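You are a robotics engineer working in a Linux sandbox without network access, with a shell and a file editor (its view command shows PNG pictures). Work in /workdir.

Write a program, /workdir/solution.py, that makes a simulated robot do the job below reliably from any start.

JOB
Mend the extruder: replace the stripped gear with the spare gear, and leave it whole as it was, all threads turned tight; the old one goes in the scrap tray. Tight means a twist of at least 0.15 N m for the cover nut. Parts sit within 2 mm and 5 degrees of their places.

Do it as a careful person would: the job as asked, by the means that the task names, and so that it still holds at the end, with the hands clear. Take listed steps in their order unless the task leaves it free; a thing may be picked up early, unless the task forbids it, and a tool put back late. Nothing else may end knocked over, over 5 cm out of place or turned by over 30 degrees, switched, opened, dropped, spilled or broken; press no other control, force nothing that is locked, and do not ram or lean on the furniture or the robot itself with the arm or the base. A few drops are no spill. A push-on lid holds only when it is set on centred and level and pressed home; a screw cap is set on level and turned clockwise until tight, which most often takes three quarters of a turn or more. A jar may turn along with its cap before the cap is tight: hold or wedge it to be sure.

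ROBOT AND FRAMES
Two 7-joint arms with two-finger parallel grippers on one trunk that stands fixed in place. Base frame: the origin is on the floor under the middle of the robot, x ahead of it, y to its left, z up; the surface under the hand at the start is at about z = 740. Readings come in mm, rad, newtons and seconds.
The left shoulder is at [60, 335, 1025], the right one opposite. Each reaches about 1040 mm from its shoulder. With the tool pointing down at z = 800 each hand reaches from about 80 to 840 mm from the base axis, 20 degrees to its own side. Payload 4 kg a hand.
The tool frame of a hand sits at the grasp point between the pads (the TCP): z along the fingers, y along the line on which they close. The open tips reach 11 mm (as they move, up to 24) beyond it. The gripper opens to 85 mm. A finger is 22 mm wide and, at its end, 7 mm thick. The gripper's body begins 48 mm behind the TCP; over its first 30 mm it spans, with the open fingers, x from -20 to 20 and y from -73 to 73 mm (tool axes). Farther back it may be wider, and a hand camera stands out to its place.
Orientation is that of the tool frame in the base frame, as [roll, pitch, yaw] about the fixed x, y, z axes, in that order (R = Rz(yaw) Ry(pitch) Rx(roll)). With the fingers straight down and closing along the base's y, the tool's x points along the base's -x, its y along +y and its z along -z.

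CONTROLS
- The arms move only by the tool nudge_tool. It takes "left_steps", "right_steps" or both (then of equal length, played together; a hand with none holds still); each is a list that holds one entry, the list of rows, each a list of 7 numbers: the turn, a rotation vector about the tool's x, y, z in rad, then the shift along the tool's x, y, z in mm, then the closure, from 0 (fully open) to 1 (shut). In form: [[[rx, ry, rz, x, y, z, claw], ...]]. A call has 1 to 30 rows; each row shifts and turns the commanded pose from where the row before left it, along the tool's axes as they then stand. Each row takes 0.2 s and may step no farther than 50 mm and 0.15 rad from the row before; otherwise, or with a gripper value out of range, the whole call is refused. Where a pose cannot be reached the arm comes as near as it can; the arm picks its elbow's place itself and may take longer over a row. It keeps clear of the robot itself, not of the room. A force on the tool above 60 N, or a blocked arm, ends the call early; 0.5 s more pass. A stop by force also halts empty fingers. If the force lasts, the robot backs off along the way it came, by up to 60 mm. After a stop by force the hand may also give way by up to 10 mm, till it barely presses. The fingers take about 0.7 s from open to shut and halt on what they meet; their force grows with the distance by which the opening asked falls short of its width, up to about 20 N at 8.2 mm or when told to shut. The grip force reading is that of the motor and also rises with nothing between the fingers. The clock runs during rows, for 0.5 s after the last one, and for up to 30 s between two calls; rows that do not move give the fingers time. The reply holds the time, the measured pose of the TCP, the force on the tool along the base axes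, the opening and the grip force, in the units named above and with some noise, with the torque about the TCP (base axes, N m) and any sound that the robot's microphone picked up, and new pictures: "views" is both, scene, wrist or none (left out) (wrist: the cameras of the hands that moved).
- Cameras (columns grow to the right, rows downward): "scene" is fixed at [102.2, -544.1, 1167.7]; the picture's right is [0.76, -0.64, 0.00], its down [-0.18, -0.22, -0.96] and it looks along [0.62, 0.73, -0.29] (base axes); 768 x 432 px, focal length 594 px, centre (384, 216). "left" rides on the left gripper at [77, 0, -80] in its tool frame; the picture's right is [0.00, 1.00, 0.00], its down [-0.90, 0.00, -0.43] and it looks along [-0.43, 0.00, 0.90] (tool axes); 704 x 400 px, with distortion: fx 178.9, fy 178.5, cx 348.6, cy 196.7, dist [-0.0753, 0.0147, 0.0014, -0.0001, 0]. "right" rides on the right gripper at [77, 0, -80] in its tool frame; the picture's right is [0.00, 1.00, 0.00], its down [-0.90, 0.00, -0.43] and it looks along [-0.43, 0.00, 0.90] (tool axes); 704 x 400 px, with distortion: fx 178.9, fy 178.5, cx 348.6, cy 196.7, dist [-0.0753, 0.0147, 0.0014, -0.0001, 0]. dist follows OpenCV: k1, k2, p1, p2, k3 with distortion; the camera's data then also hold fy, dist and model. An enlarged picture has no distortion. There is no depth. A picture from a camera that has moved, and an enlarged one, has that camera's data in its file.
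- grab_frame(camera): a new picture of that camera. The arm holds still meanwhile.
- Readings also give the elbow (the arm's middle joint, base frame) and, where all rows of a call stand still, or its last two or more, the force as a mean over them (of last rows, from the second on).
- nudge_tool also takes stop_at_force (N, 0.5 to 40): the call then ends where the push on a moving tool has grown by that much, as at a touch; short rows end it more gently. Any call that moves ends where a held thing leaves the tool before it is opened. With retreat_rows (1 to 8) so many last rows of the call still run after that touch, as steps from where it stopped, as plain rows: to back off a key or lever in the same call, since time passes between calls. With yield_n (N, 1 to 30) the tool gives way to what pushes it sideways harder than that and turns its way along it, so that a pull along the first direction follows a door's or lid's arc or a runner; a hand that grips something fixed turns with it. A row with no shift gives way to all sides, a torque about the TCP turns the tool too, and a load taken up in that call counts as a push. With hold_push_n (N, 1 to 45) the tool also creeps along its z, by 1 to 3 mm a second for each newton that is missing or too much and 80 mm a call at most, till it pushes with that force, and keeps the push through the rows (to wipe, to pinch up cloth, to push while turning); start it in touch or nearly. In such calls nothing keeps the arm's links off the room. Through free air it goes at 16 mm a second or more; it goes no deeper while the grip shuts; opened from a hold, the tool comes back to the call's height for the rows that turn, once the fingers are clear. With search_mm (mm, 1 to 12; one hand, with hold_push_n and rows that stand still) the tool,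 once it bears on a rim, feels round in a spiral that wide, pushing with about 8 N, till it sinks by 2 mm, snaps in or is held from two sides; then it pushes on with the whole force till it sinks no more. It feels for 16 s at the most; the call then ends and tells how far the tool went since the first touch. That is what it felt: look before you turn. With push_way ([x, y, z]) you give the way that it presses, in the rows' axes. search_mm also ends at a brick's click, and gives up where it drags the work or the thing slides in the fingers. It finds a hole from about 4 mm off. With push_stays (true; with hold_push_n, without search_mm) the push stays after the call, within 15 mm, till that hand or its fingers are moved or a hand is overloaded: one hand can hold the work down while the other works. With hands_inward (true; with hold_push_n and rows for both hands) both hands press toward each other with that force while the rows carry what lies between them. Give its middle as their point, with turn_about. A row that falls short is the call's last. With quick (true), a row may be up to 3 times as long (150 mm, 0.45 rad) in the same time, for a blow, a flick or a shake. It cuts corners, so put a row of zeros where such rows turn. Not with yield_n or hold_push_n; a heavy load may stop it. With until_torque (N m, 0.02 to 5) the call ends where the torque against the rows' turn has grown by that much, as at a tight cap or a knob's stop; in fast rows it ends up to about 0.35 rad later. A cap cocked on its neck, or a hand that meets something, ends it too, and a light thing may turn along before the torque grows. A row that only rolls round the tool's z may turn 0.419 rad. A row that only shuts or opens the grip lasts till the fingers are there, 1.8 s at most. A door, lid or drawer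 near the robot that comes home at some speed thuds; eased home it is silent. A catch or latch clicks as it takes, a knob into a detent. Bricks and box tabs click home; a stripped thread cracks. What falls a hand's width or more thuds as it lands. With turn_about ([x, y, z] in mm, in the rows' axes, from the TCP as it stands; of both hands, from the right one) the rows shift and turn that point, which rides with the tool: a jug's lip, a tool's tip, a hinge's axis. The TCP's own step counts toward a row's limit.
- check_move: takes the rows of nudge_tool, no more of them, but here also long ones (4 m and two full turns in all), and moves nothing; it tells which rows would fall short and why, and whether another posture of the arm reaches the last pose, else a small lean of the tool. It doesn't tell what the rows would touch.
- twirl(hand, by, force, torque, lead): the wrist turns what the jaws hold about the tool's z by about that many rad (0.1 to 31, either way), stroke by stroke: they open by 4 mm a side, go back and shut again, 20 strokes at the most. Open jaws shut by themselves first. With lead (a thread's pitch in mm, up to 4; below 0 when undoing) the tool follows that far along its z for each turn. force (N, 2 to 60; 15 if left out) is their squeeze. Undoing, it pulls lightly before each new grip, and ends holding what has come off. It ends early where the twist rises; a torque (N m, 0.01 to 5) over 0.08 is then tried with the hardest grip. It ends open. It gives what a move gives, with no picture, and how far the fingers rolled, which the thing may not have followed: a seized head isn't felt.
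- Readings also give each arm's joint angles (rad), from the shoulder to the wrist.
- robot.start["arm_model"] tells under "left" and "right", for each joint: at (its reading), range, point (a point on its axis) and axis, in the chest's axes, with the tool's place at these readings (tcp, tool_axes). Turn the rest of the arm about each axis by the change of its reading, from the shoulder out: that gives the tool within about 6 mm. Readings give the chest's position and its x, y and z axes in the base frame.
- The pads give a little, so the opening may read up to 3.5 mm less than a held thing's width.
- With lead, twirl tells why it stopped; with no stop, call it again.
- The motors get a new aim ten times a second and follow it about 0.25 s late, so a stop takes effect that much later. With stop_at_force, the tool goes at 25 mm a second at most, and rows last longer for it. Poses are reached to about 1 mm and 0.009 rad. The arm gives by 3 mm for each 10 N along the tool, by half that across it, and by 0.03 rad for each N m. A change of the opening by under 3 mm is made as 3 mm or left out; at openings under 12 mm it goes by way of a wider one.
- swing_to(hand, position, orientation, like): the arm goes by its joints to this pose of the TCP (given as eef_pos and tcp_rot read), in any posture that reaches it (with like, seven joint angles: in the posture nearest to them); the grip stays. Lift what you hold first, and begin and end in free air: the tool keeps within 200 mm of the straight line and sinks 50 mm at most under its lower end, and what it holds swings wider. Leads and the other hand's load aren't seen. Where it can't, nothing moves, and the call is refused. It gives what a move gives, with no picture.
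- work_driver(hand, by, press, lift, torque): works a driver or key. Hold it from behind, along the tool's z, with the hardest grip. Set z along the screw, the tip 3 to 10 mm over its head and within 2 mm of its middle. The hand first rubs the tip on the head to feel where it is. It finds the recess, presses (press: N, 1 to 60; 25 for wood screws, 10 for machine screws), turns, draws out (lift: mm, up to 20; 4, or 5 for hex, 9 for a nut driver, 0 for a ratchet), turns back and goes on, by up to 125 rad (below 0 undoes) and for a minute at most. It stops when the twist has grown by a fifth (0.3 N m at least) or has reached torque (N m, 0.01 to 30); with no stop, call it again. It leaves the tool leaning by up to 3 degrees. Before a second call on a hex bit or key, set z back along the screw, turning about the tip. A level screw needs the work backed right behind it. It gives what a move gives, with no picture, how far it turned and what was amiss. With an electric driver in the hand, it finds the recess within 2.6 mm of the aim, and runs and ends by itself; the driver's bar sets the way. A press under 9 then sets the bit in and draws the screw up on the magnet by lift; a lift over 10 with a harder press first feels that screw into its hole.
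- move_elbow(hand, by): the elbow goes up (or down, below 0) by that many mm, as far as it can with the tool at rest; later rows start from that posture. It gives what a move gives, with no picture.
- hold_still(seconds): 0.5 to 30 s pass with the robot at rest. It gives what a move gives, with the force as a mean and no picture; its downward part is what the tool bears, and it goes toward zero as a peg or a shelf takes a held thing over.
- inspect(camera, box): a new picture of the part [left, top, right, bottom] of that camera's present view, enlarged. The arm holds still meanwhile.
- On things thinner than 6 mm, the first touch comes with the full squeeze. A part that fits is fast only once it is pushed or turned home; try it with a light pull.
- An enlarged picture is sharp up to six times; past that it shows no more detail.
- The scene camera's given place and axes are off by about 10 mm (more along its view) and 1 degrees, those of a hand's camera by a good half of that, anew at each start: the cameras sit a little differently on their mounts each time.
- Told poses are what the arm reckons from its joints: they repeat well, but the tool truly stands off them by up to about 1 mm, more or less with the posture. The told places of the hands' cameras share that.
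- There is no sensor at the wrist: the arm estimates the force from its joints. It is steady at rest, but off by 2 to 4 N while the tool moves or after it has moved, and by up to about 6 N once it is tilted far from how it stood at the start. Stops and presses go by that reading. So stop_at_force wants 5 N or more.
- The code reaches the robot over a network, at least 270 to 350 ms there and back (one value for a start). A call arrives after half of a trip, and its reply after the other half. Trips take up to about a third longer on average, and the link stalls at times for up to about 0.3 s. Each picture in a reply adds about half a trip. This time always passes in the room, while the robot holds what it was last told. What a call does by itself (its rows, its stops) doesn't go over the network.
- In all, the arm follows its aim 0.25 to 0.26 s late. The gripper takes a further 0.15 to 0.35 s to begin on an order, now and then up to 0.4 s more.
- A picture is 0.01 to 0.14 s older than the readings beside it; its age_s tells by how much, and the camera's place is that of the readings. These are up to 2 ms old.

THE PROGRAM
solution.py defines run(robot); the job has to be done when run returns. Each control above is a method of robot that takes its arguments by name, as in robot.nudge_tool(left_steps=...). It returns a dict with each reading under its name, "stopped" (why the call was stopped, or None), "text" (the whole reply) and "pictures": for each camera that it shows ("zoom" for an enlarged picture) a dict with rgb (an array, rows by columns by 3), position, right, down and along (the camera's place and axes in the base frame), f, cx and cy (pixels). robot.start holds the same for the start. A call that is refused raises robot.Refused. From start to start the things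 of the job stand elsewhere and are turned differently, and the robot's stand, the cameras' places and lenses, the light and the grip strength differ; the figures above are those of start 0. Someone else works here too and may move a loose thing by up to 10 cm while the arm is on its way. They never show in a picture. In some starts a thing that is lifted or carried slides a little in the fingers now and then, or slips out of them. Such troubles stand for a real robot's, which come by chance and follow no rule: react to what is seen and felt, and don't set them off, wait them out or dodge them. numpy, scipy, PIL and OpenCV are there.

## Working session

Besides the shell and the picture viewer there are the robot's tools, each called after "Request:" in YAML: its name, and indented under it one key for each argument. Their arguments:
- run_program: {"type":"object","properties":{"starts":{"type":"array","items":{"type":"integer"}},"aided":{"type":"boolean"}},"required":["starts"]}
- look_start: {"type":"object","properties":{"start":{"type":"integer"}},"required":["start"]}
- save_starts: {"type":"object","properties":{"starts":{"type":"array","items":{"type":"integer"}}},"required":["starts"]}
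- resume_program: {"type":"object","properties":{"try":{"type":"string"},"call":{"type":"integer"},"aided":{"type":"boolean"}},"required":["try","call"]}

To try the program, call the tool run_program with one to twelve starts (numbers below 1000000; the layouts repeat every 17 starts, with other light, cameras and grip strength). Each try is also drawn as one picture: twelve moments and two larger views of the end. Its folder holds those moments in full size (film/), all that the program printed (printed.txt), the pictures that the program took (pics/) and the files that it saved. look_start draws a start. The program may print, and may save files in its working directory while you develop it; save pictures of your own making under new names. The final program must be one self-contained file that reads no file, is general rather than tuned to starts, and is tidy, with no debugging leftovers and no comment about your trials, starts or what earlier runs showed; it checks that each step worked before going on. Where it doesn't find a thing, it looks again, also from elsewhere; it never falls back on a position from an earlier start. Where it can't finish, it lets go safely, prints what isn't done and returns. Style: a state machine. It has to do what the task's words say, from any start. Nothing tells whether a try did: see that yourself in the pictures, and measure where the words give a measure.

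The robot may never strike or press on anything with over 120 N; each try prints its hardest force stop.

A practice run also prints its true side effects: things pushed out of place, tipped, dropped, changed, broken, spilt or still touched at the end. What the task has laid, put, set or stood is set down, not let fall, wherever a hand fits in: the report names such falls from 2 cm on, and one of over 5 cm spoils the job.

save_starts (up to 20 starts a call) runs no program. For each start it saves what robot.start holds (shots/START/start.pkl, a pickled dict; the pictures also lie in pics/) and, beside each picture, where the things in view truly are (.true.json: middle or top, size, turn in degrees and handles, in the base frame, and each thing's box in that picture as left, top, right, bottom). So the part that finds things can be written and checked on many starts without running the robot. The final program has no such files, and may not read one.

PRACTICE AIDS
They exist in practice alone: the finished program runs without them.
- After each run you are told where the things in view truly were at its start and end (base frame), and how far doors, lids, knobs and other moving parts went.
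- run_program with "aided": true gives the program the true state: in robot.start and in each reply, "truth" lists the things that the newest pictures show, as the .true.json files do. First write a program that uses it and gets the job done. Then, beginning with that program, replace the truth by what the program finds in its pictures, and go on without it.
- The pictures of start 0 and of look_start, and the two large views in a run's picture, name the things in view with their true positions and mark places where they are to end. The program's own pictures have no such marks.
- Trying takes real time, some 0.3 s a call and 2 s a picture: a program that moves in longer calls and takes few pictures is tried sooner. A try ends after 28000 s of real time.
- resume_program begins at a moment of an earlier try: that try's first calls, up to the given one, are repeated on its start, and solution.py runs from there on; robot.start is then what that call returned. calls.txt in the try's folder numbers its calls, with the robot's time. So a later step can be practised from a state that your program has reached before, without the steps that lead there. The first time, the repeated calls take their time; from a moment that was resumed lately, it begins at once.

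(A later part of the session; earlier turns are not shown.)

```bash
cd /workdir; ls runs; ls runs/*_start4; cut -c1-170 runs/*_start4/printed.txt; grep -h shut runs/01[3-9]*/printed.txt runs/02*/printed.txt | tr '\n' ';'
```

```text
002_start0
003_start0
004_start0
005_start0
006_start0
007_start0
008_start0
009_start0
010_start0
011_start0
012_start0
013_start1
013_start10
013_start12
013_start13
013_start16
013_start2
013_start3
013_start4
013_start5
013_start6
013_start7
013_start8
calls.txt
data.pkl
film
film.png
pics
printed.txt
solution.py
 t 1.7 [399.2, 280.0, 1020.4] [-3.14, -0.302, -2.838] F [1.1, -1.0, 1.6] T [0.24, 0.03, 0.11] w 85.3 0.0 j7 2.716 stop None
 t 3.3 [399.2, -280.2, 1019.5] [-3.141, -0.304, 2.838] F [-1.7, 0.8, -0.1] T [-0.24, -0.16, 0.14] w 85.3 0.1 j7 2.608 stop None
shut 0.0 30.2
 t 10.0 [479.9, 111.3, 1019.7] [-3.141, 0.0, -2.995] F [0.2, 0.4, 0.7] T [-0.03, -0.09, 0.17] w 84.7 0.0 j7 2.372 stop None
shut 0.0 30.7
 t 19.3 [480.1, -110.5, 1020.3] [3.14, 0.0, 2.993] F [-1.0, 1.0, -0.2] T [-0.31, -0.26, 0.07] w 85.3 0.1 j7 2.271 stop None
view t 22.5 [680.8, -26.6, 900.5] [3.138, -0.002, 3.14] F [0.4, 1.2, 0.3] T [-0.32, 0.0, 0.02] w 85.3 0.1 j7 2.566 stop None
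view t 25.3 [680.7, -27.0, 899.8] [-3.14, 0.0, 2.14] F [-2.4, -0.8, -0.3] T [0.01, -0.37, 0.03] w 85.3 0.1 j7 1.593 stop None
view t 28.9 [680.9, -25.8, 900.6] [-3.142, 0.004, 1.147] F [-1.4, 1.6, 0.3] T [-0.29, -0.25, -0.03] w 85.3 0.0 j7 0.63 stop None
view t 32.9 [680.6, -25.4, 900.8] [-3.142, 0.0, 0.042] F [-0.4, 0.4, 0.7] T [-0.05, -0.06, 0.01] w 85.3 0.1 j7 -0.442 stop None
view t 36.8 [650.9, -26.4, 884.1] [3.14, 0.003, 1.644] F [-1.0, 1.2, -0.3] T [-0.22, -0.15, -0.03] w 85.3 0.2 j7 1.037 stop None
view t 40.7 [610.0, -25.8, 874.7] [3.14, 0.501, 3.14] F [-0.7, 0.6, -0.5] T [-0.06, -0.04, 0.0] w 85.3 0.0 j7 1.735 stop None
spare t 45.4 [770.0, -191.2, 900.2] [3.14, 0.25, 2.941] F [-0.4, 1.1, -0.8] T [-0.28, -0.21, -0.07] w 85.3 0.1 j7 2.445 stop None
['stopped', 'text', '2.73 times; it has an f, cx and cy of its own', 'truth', 'pictures']
shut 0.0 25.1;shut 0.0 25.1;shut 0.0 21.7;shut 0.0 19.1;shut 0.0 16.2;shut 0.0 16.2;shut 0.0 21.4;shut 0.0 21.8;shut 0.0 16.8;shut 0.0 18.0;shut 0.0 27.6;shut 0.0 23.9;shut 0.0 33.9;shut 0.0 33.2;shut 0.0 30.2;shut 0.0 30.7;shut 0.0 22.3;shut 0.0 22.0;shut 0.0 24.0;shut 0.0 23.2;shut 0.0 18.0;shut 0.0 17.4;shut 0.0 17.1;shut 0.0 16.9;grep: runs/02*/printed.txt: No such file or directory
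```

```bash
cd /workdir; ls; ls dev runs; cat dev/base.py; cat solution.py
```

```text
dev
pics
runs
shots
solution.py
start0
dev:
a.py
base.py
m.png
m_left0.png
m_left1.png
m_left2.png
m_right0.png
m_right1.png
m_right2.png
m_scene0.png
m_scene1.png
m_scene2.png
mont.py

runs:
002_start0
003_start0
004_start0
005_start0
006_start0
007_start0
008_start0
009_start0
010_start0
011_start0
012_start0
013_start1
013_start10
013_start12
013_start13
013_start16
013_start2
013_start3
013_start4
013_start5
013_start6
013_start7
013_start8
import numpy as np, cv2, pickle, time
from scipy.spatial.transform import Rotation as Rot
np.set_printoptions(precision=2,suppress=True,linewidth=150)
def down(yaw=0.0, tilt=0.0):
    return Rot.from_euler('z',yaw).as_matrix()@np.diag([-1.,1,-1])@Rot.from_euler('y',tilt).as_matrix()
class B:
    def __init__(s,robot):
        s.r=robot; s.last=robot.start; s.claw={'left':0.,'right':0.}; s.cmd={}
        if 'left_eef_pos' not in s.last: s.call('hold_still',seconds=.5)
        for h in s.claw: s.sync(h)
    def sync(s,h): s.cmd[h]=s.pose(h)
    def pose(s,h):
        return np.array(s.last[h+'_eef_pos'],float), Rot.from_euler('xyz',s.last[h+'_tcp_rot']).as_matrix()
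    def call(s,name,**k):
        r=getattr(s.r,name)(**k)
        if 'left_eef_pos' in r: s.last=r
        if name=='twirl': s.sync(k['hand'])
        return r
    def show(s,h,tag=''):
        r=s.last
        print(tag,'t',r['clock'],r[h+'_eef_pos'],r[h+'_tcp_rot'],'F',r[h+'_contact_force'],'T',r[h+'_ft_torque'],'w',r[h+'_width'],r[h+'_gripper_force'],'j7',r[h+'_joint angles'][6],'stop',r['stopped'])
    def move(s,h,p=None,R=None,claw=None,step=40,rstep=.13,extra=0,**k):
        p0,R0=s.cmd[h]
        p=p0 if p is None else np.array(p,float); R=R0 if R is None else R
        if claw is not None: s.claw[h]=claw
        rv=Rot.from_matrix(R0.T@R).as_rotvec()
        n=int(max(1,np.ceil(np.linalg.norm(p-p0)/step),np.ceil(np.linalg.norm(rv)/rstep)))
        rows=[];Rc=R0
        for i in range(n):
            rows.append([*(rv/n),*(Rc.T@(p-p0)/n),s.claw[h]]); Rc=Rc@Rot.from_rotvec(rv/n).as_matrix()
        rows+=[[0,0,0,0,0,0,s.claw[h]]]*extra
        rows=[[float(x) for x in r] for r in rows]
        s.cmd[h]=(p,R)
        for i in range(0,len(rows),30):
            r=s.call('nudge_tool',**{h+'_steps':[rows[i:i+30]]},**k)
            if r['stopped']: s.sync(h); break
        if 'hold_push_n' in k or np.linalg.norm(s.pose(h)[0]-p)>6: s.sync(h)
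        return r
    def rel(s,h,d,**k): return s.move(h,s.cmd[h][0]+np.array(d,float),**k)
    def zoom(s,h,P,half,tag=''):
        r0=s.call('grab_frame',camera=h); pic=r0['pictures'][h]
        d=np.array(P)-pic['position']; c=np.array([d@pic['right'],d@pic['down'],d@pic['along']])
        uv=cv2.projectPoints(c[None],np.zeros(3),np.zeros(3),np.array([[pic['f'],0,pic['cx']],[0,pic.get('fy',pic['f']),pic['cy']],[0,0,1]]),np.array(pic.get('dist',np.zeros(5))))[0].ravel()
        box=[int(uv[0]-half),int(uv[1]-half*.565),int(uv[0]+half),int(uv[1]+half*.565)]
        r=s.call('inspect',camera=h,box=box)
        return r0
def find(truth,name):
    return [t for t in truth if t['name']==name and 'centre' in t]
def tr(r,*names):
    for t in r.get('truth',[]):
        if 'centre' in t and any(n in t['name'] for n in names): print('    truth',t['name'],t['centre'],t['yaw'],t['tilt'],t['foot_top_z'])
def txt(r):
    print('   |'+' | '.join(l for l in r['text'].split('\n') if not l.startswith(('left_','right_','chest','clock'))))
import numpy as np, cv2, pickle, time
from scipy.spatial.transform import Rotation as Rot
np.set_printoptions(precision=2,suppress=True,linewidth=150)
def down(yaw=0.0, tilt=0.0):
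    return Rot.from_euler('z',yaw).as_matrix()@np.diag([-1.,1,-1])@Rot.from_euler('y',tilt).as_matrix()
class B:
    def __init__(s,robot):
        s.r=robot; s.last=robot.start; s.claw={'left':0.,'right':0.}; s.cmd={}
        if 'left_eef_pos' not in s.last: s.call('hold_still',seconds=.5)
        for h in s.claw: s.sync(h)
    def sync(s,h): s.cmd[h]=s.pose(h)
    def pose(s,h):
        return np.array(s.last[h+'_eef_pos'],float), Rot.from_euler('xyz',s.last[h+'_tcp_rot']).as_matrix()
    def call(s,name,**k):
        r=getattr(s.r,name)(**k)
        if 'left_eef_pos' in r: s.last=r
        if name=='twirl': s.sync(k['hand'])
        return r
    def show(s,h,tag=''):
        r=s.last
        print(tag,'t',r['clock'],r[h+'_eef_pos'],r[h+'_tcp_rot'],'F',r[h+'_contact_force'],'T',r[h+'_ft_torque'],'w',r[h+'_width'],r[h+'_gripper_force'],'j7',r[h+'_joint angles'][6],'stop',r['stopped'])
    def move(s,h,p=None,R=None,claw=None,step=40,rstep=.13,extra=0,**k):
        p0,R0=s.cmd[h]
        p=p0 if p is None else np.array(p,float); R=R0 if R is None else R
        if claw is not None: s.claw[h]=claw
        rv=Rot.from_matrix(R0.T@R).as_rotvec()
        n=int(max(1,np.ceil(np.linalg.norm(p-p0)/step),np.ceil(np.linalg.norm(rv)/rstep)))
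        rows=[];Rc=R0
        for i in range(n):
            rows.append([*(rv/n),*(Rc.T@(p-p0)/n),s.claw[h]]); Rc=Rc@Rot.from_rotvec(rv/n).as_matrix()
        rows+=[[0,0,0,0,0,0,s.claw[h]]]*extra
        rows=[[float(x) for x in r] for r in rows]
        s.cmd[h]=(p,R)
        for i in range(0,len(rows),30):
            r=s.call('nudge_tool',**{h+'_steps':[rows[i:i+30]]},**k)
            if r['stopped']: s.sync(h); break
        if 'hold_push_n' in k or np.linalg.norm(s.pose(h)[0]-p)>6: s.sync(h)
        return r
    def rel(s,h,d,**k): return s.move(h,s.cmd[h][0]+np.array(d,float),**k)
    def zoom(s,h,P,half,tag=''):
        r0=s.call('grab_frame',camera=h); pic=r0['pictures'][h]
        d=np.array(P)-pic['position']; c=np.array([d@pic['right'],d@pic['down'],d@pic['along']])
        uv=cv2.projectPoints(c[None],np.zeros(3),np.zeros(3),np.array([[pic['f'],0,pic['cx']],[0,pic.get('fy',pic['f']),pic['cy']],[0,0,1]]),np.array(pic.get('dist',np.zeros(5))))[0].ravel()
        box=[int(uv[0]-half),int(uv[1]-half*.565),int(uv[0]+half),int(uv[1]+half*.565)]
        r=s.call('inspect',camera=h,box=box)
        return r0
def find(truth,name):
    return [t for t in truth if t['name']==name and 'centre' in t]
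def tr(r,*names):
    for t in r.get('truth',[]):
        if 'centre' in t and any(n in t['name'] for n in names): print('    truth',t['name'],t['centre'],t['yaw'],t['tilt'],t['foot_top_z'])
def txt(r):
    print('   |'+' | '.join(l for l in r['text'].split('\n') if not l.startswith(('left_','right_','chest','clock'))))
def run(robot):
    b=B(robot); T=robot.start['truth']; D=[]
    c=np.array(find(T,'extruder cover')[0]['centre']); sp=np.array(find(T,'spare gear')[0]['centre'])
    def shot(h,tag,box):
        r=b.call('inspect',camera=h,box=[int(v) for v in box]) if box is not None else b.call('grab_frame',camera=h)
        z=dict(r['pictures']['zoom' if box is not None else h])
        z['rgb']=cv2.imencode('.png',z['rgb'])[1]
        D.append(dict(hand=h,tag=tag,pic=z,box=box,keys=list(r),pose=b.pose(h),width=b.last[h+'_width'],joints=b.last[h+'_joint angles'],truth=r.get('truth')))
    def at(h,P,half):
        pic=robot.start['pictures'][h]; p,R=b.pose(h)
        q=R.T@(P-p)-[77,0,-80]; cc=np.array([q[1],q@[-.903,0,-.43],q@[-.43,0,.903]])
        uv=cv2.projectPoints(cc[None],np.zeros(3),np.zeros(3),np.array([[pic['f'],0,pic['cx']],[0,pic['fy'],pic['cy']],[0,0,1]]),np.array(pic['dist']))[0].ravel()
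        return [uv[0]-half,max(0,uv[1]-half*.565),uv[0]+half,uv[1]+half*.565]
    for h,s in (('left',1),('right',-1)):
        b.move(h,[400,s*280,1020],down(s*.3,.3)); b.show(h)
    near='left' if c[1]>0 else 'right'
    for h,s in (('left',1),('right',-1)):
        shot(h,'open',[230,190,470,326])
        b.move(h,claw=.7); shot(h,'narrow',[280,195,420,274])
        b.move(h,claw=1.); print('shut',b.last[h+'_width'],b.last[h+'_gripper_force'])
        b.move(h,[480,s*110,1020],down(s*.15),claw=0); b.show(h)
        shot(h,'overA',None)
        if h==near:
            shot(h,'overAz',[176,100,528,299])
            for k,(d,psi,tilt) in enumerate([((0,0,75),0,0),((0,0,75),1.,0),((0,0,75),2.,0),((0,0,75),3.1,0),((-30,0,60),1.5,0),((-70,0,50),0,-.5)]):
                if k==3: b.move(h,c+d,down(s*2.5))
                b.move(h,c+d,down(s*psi,tilt)); b.show(h,'view')
                shot(h,'view%d'%k,at(h,c+[0,0,5],100))
            b.move(h,c+[-70,0,100],down(s*.2,-.2))
            b.move(h,[sp[0]-20,sp[1],900],down(s*.2,-.25)); b.show(h,'spare')
            shot(h,'spare',at(h,sp,80))
        b.move(h,[400,s*280,1020],down(s*.3))
    pickle.dump((robot.start,D),open('data.pkl','wb'))
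    print(D[0]['keys'])
```

View /workdir/start0/pics/000_scene.png

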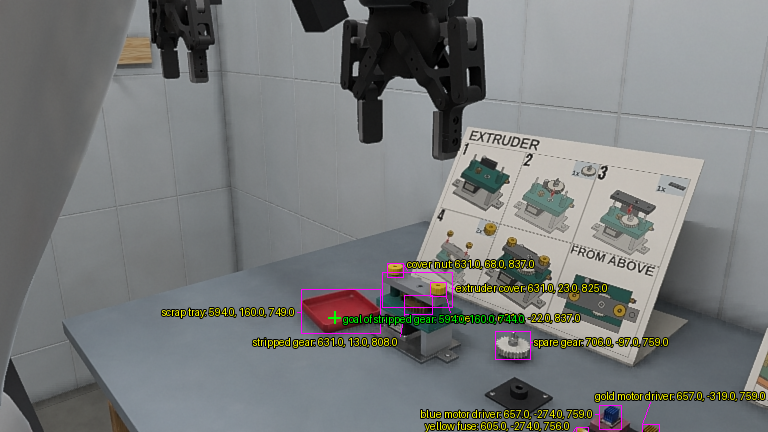

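```bash
cd /workdir; cat > dev/ds.py <<'E'
import pickle, cv2, numpy as np, glob
STARTS=[1,2,3,4,5,6,7,8,10,12,13,16]
def load(s):
    st,D=pickle.load(open(f'/workdir/runs/013_start{s}/data.pkl','rb'))
    for d in D: d['pic']['rgb']=cv2.imdecode(d['pic']['rgb'],1)
    return st,D
def mont(ims,cols,out,scale=1):
    h=max(i.shape[0] for i in ims); w=max(i.shape[1] for i in ims)
    rows=(len(ims)+cols-1)//cols
    M=np.zeros((rows*h,cols*w,3),np.uint8)
    for k,i in enumerate(ims):
        if i.ndim==2: i=np.dstack([i]*3)
        M[k//cols*h:k//cols*h+i.shape[0],k%cols*w:k%cols*w+i.shape[1]]=i
    if scale!=1: M=cv2.resize(M,None,fx=scale,fy=scale,interpolation=cv2.INTER_AREA)
    cv2.imwrite(out,M[...,::-1])
E
cat > dev/a.py <<'E'
from ds import *
st,D=load(1)
print([(d['hand'],d['tag']) for d in D])
print({k:v for k,v in D[0]['pic'].items() if k!='rgb'})
print({k:v for k,v in D[2]['pic'].items() if k!='rgb'})
mont([d['pic']['rgb'] for d in D],3,'m.png',.9)
E
cd dev; python a.py
```

```text
[('left', 'open'), ('left', 'narrow'), ('left', 'overA'), ('right', 'open'), ('right', 'narrow'), ('right', 'overA'), ('right', 'overAz'), ('right', 'view0'), ('right', 'view1'), ('right', 'view2'), ('right', 'view3'), ('right', 'view4'), ('right', 'view5'), ('right', 'spare')]
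{'position': array([ 351.6,  265.9, 1120.1]), 'right': array([-0.2952,  0.9554, -0.0018]), 'down': array([0.9456, 0.2925, 0.1431]), 'along': array([ 0.1372,  0.0405, -0.9897]), 'f': 488.8, 'cx': 347.4, 'cy': 19.3, 'age_s': 0.045}
{'position': array([ 403.7,  100. , 1100.3]), 'right': array([-1.501e-01,  9.887e-01,  9.000e-04]), 'down': array([0.894 , 0.1353, 0.4272]), 'along': array([ 0.4222,  0.0649, -0.9041]), 'f': 178.9, 'cx': 348.6, 'cy': 196.7, 'fy': 178.5, 'dist': array([-0.0753,  0.0147,  0.0014, -0.0001,  0.    ]), 'model': 'radial', 'age_s': 0.052}
```

View /workdir/dev/m.png

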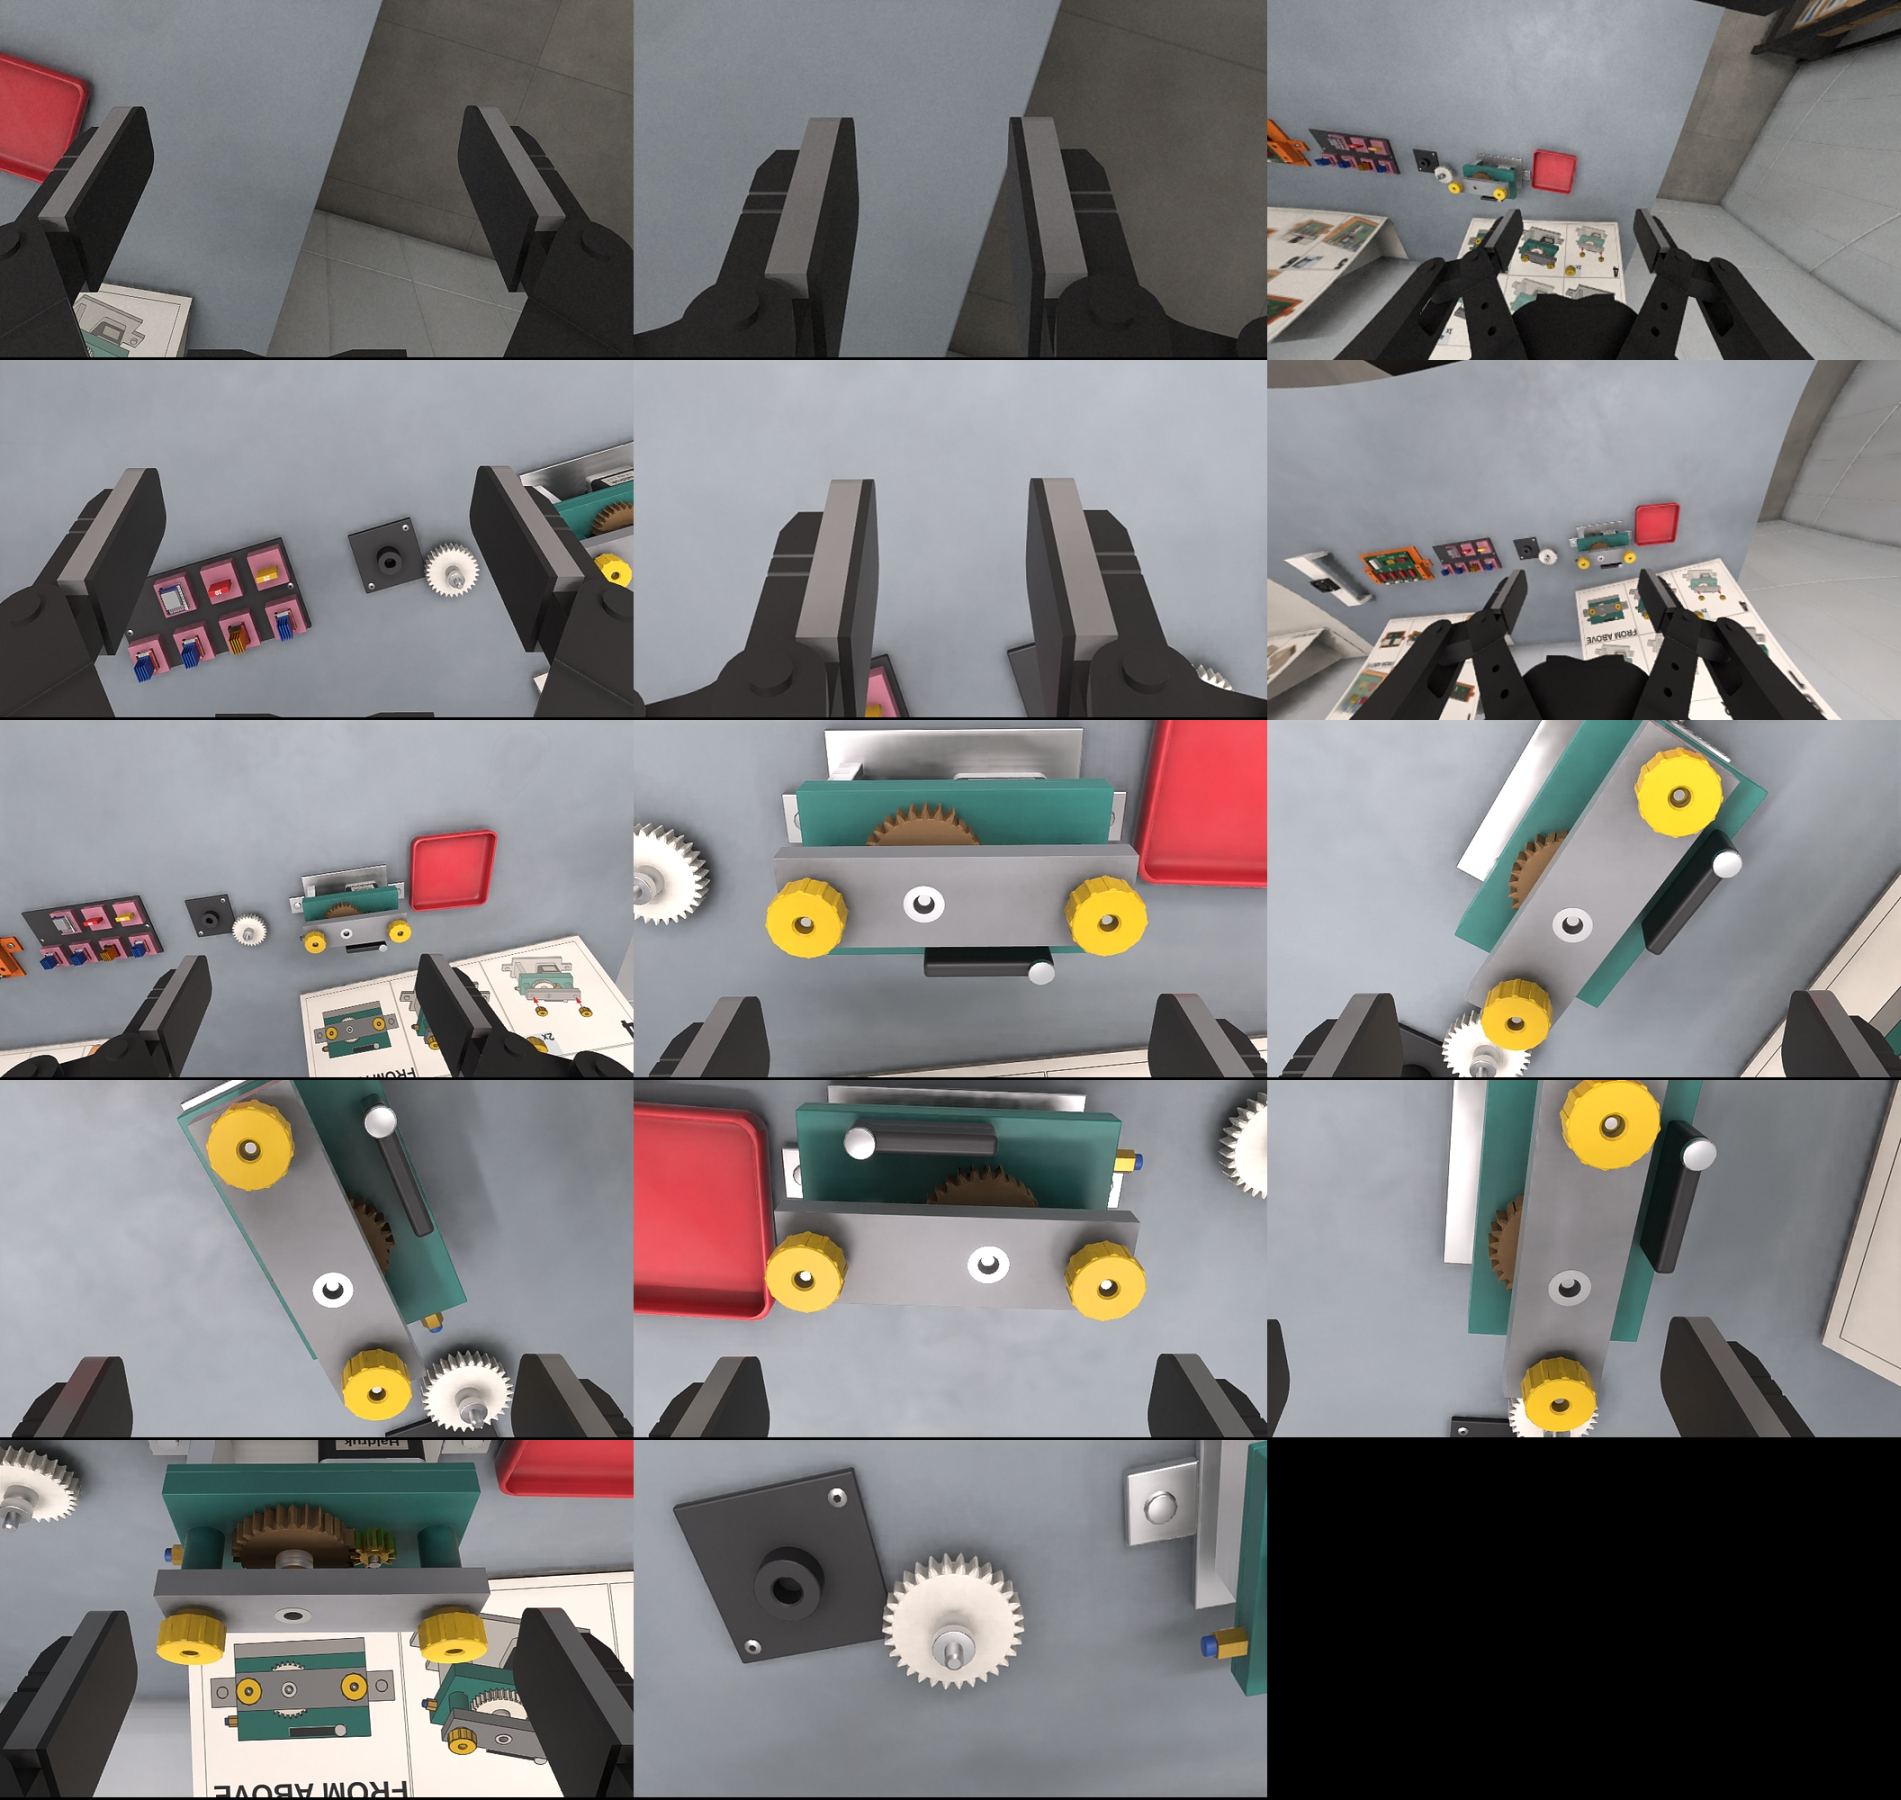

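```bash
cd /workdir/dev; cat > a.py <<'E'
from ds import *
A=[];V=[];S=[]
for s in STARTS:
    st,D=load(s)
    A+=[d['pic']['rgb'] for d in D if d['tag']=='overAz']
    V+=[d['pic']['rgb'] for d in D if d['tag']=='view0']
    S+=[d['pic']['rgb'] for d in D if d['tag']=='spare']
mont(A,3,'m.png',.8); mont(V,3,'m2.png',.7); mont(S,3,'m3.png',.7)
E
python a.py
```

```text
(no output)
```

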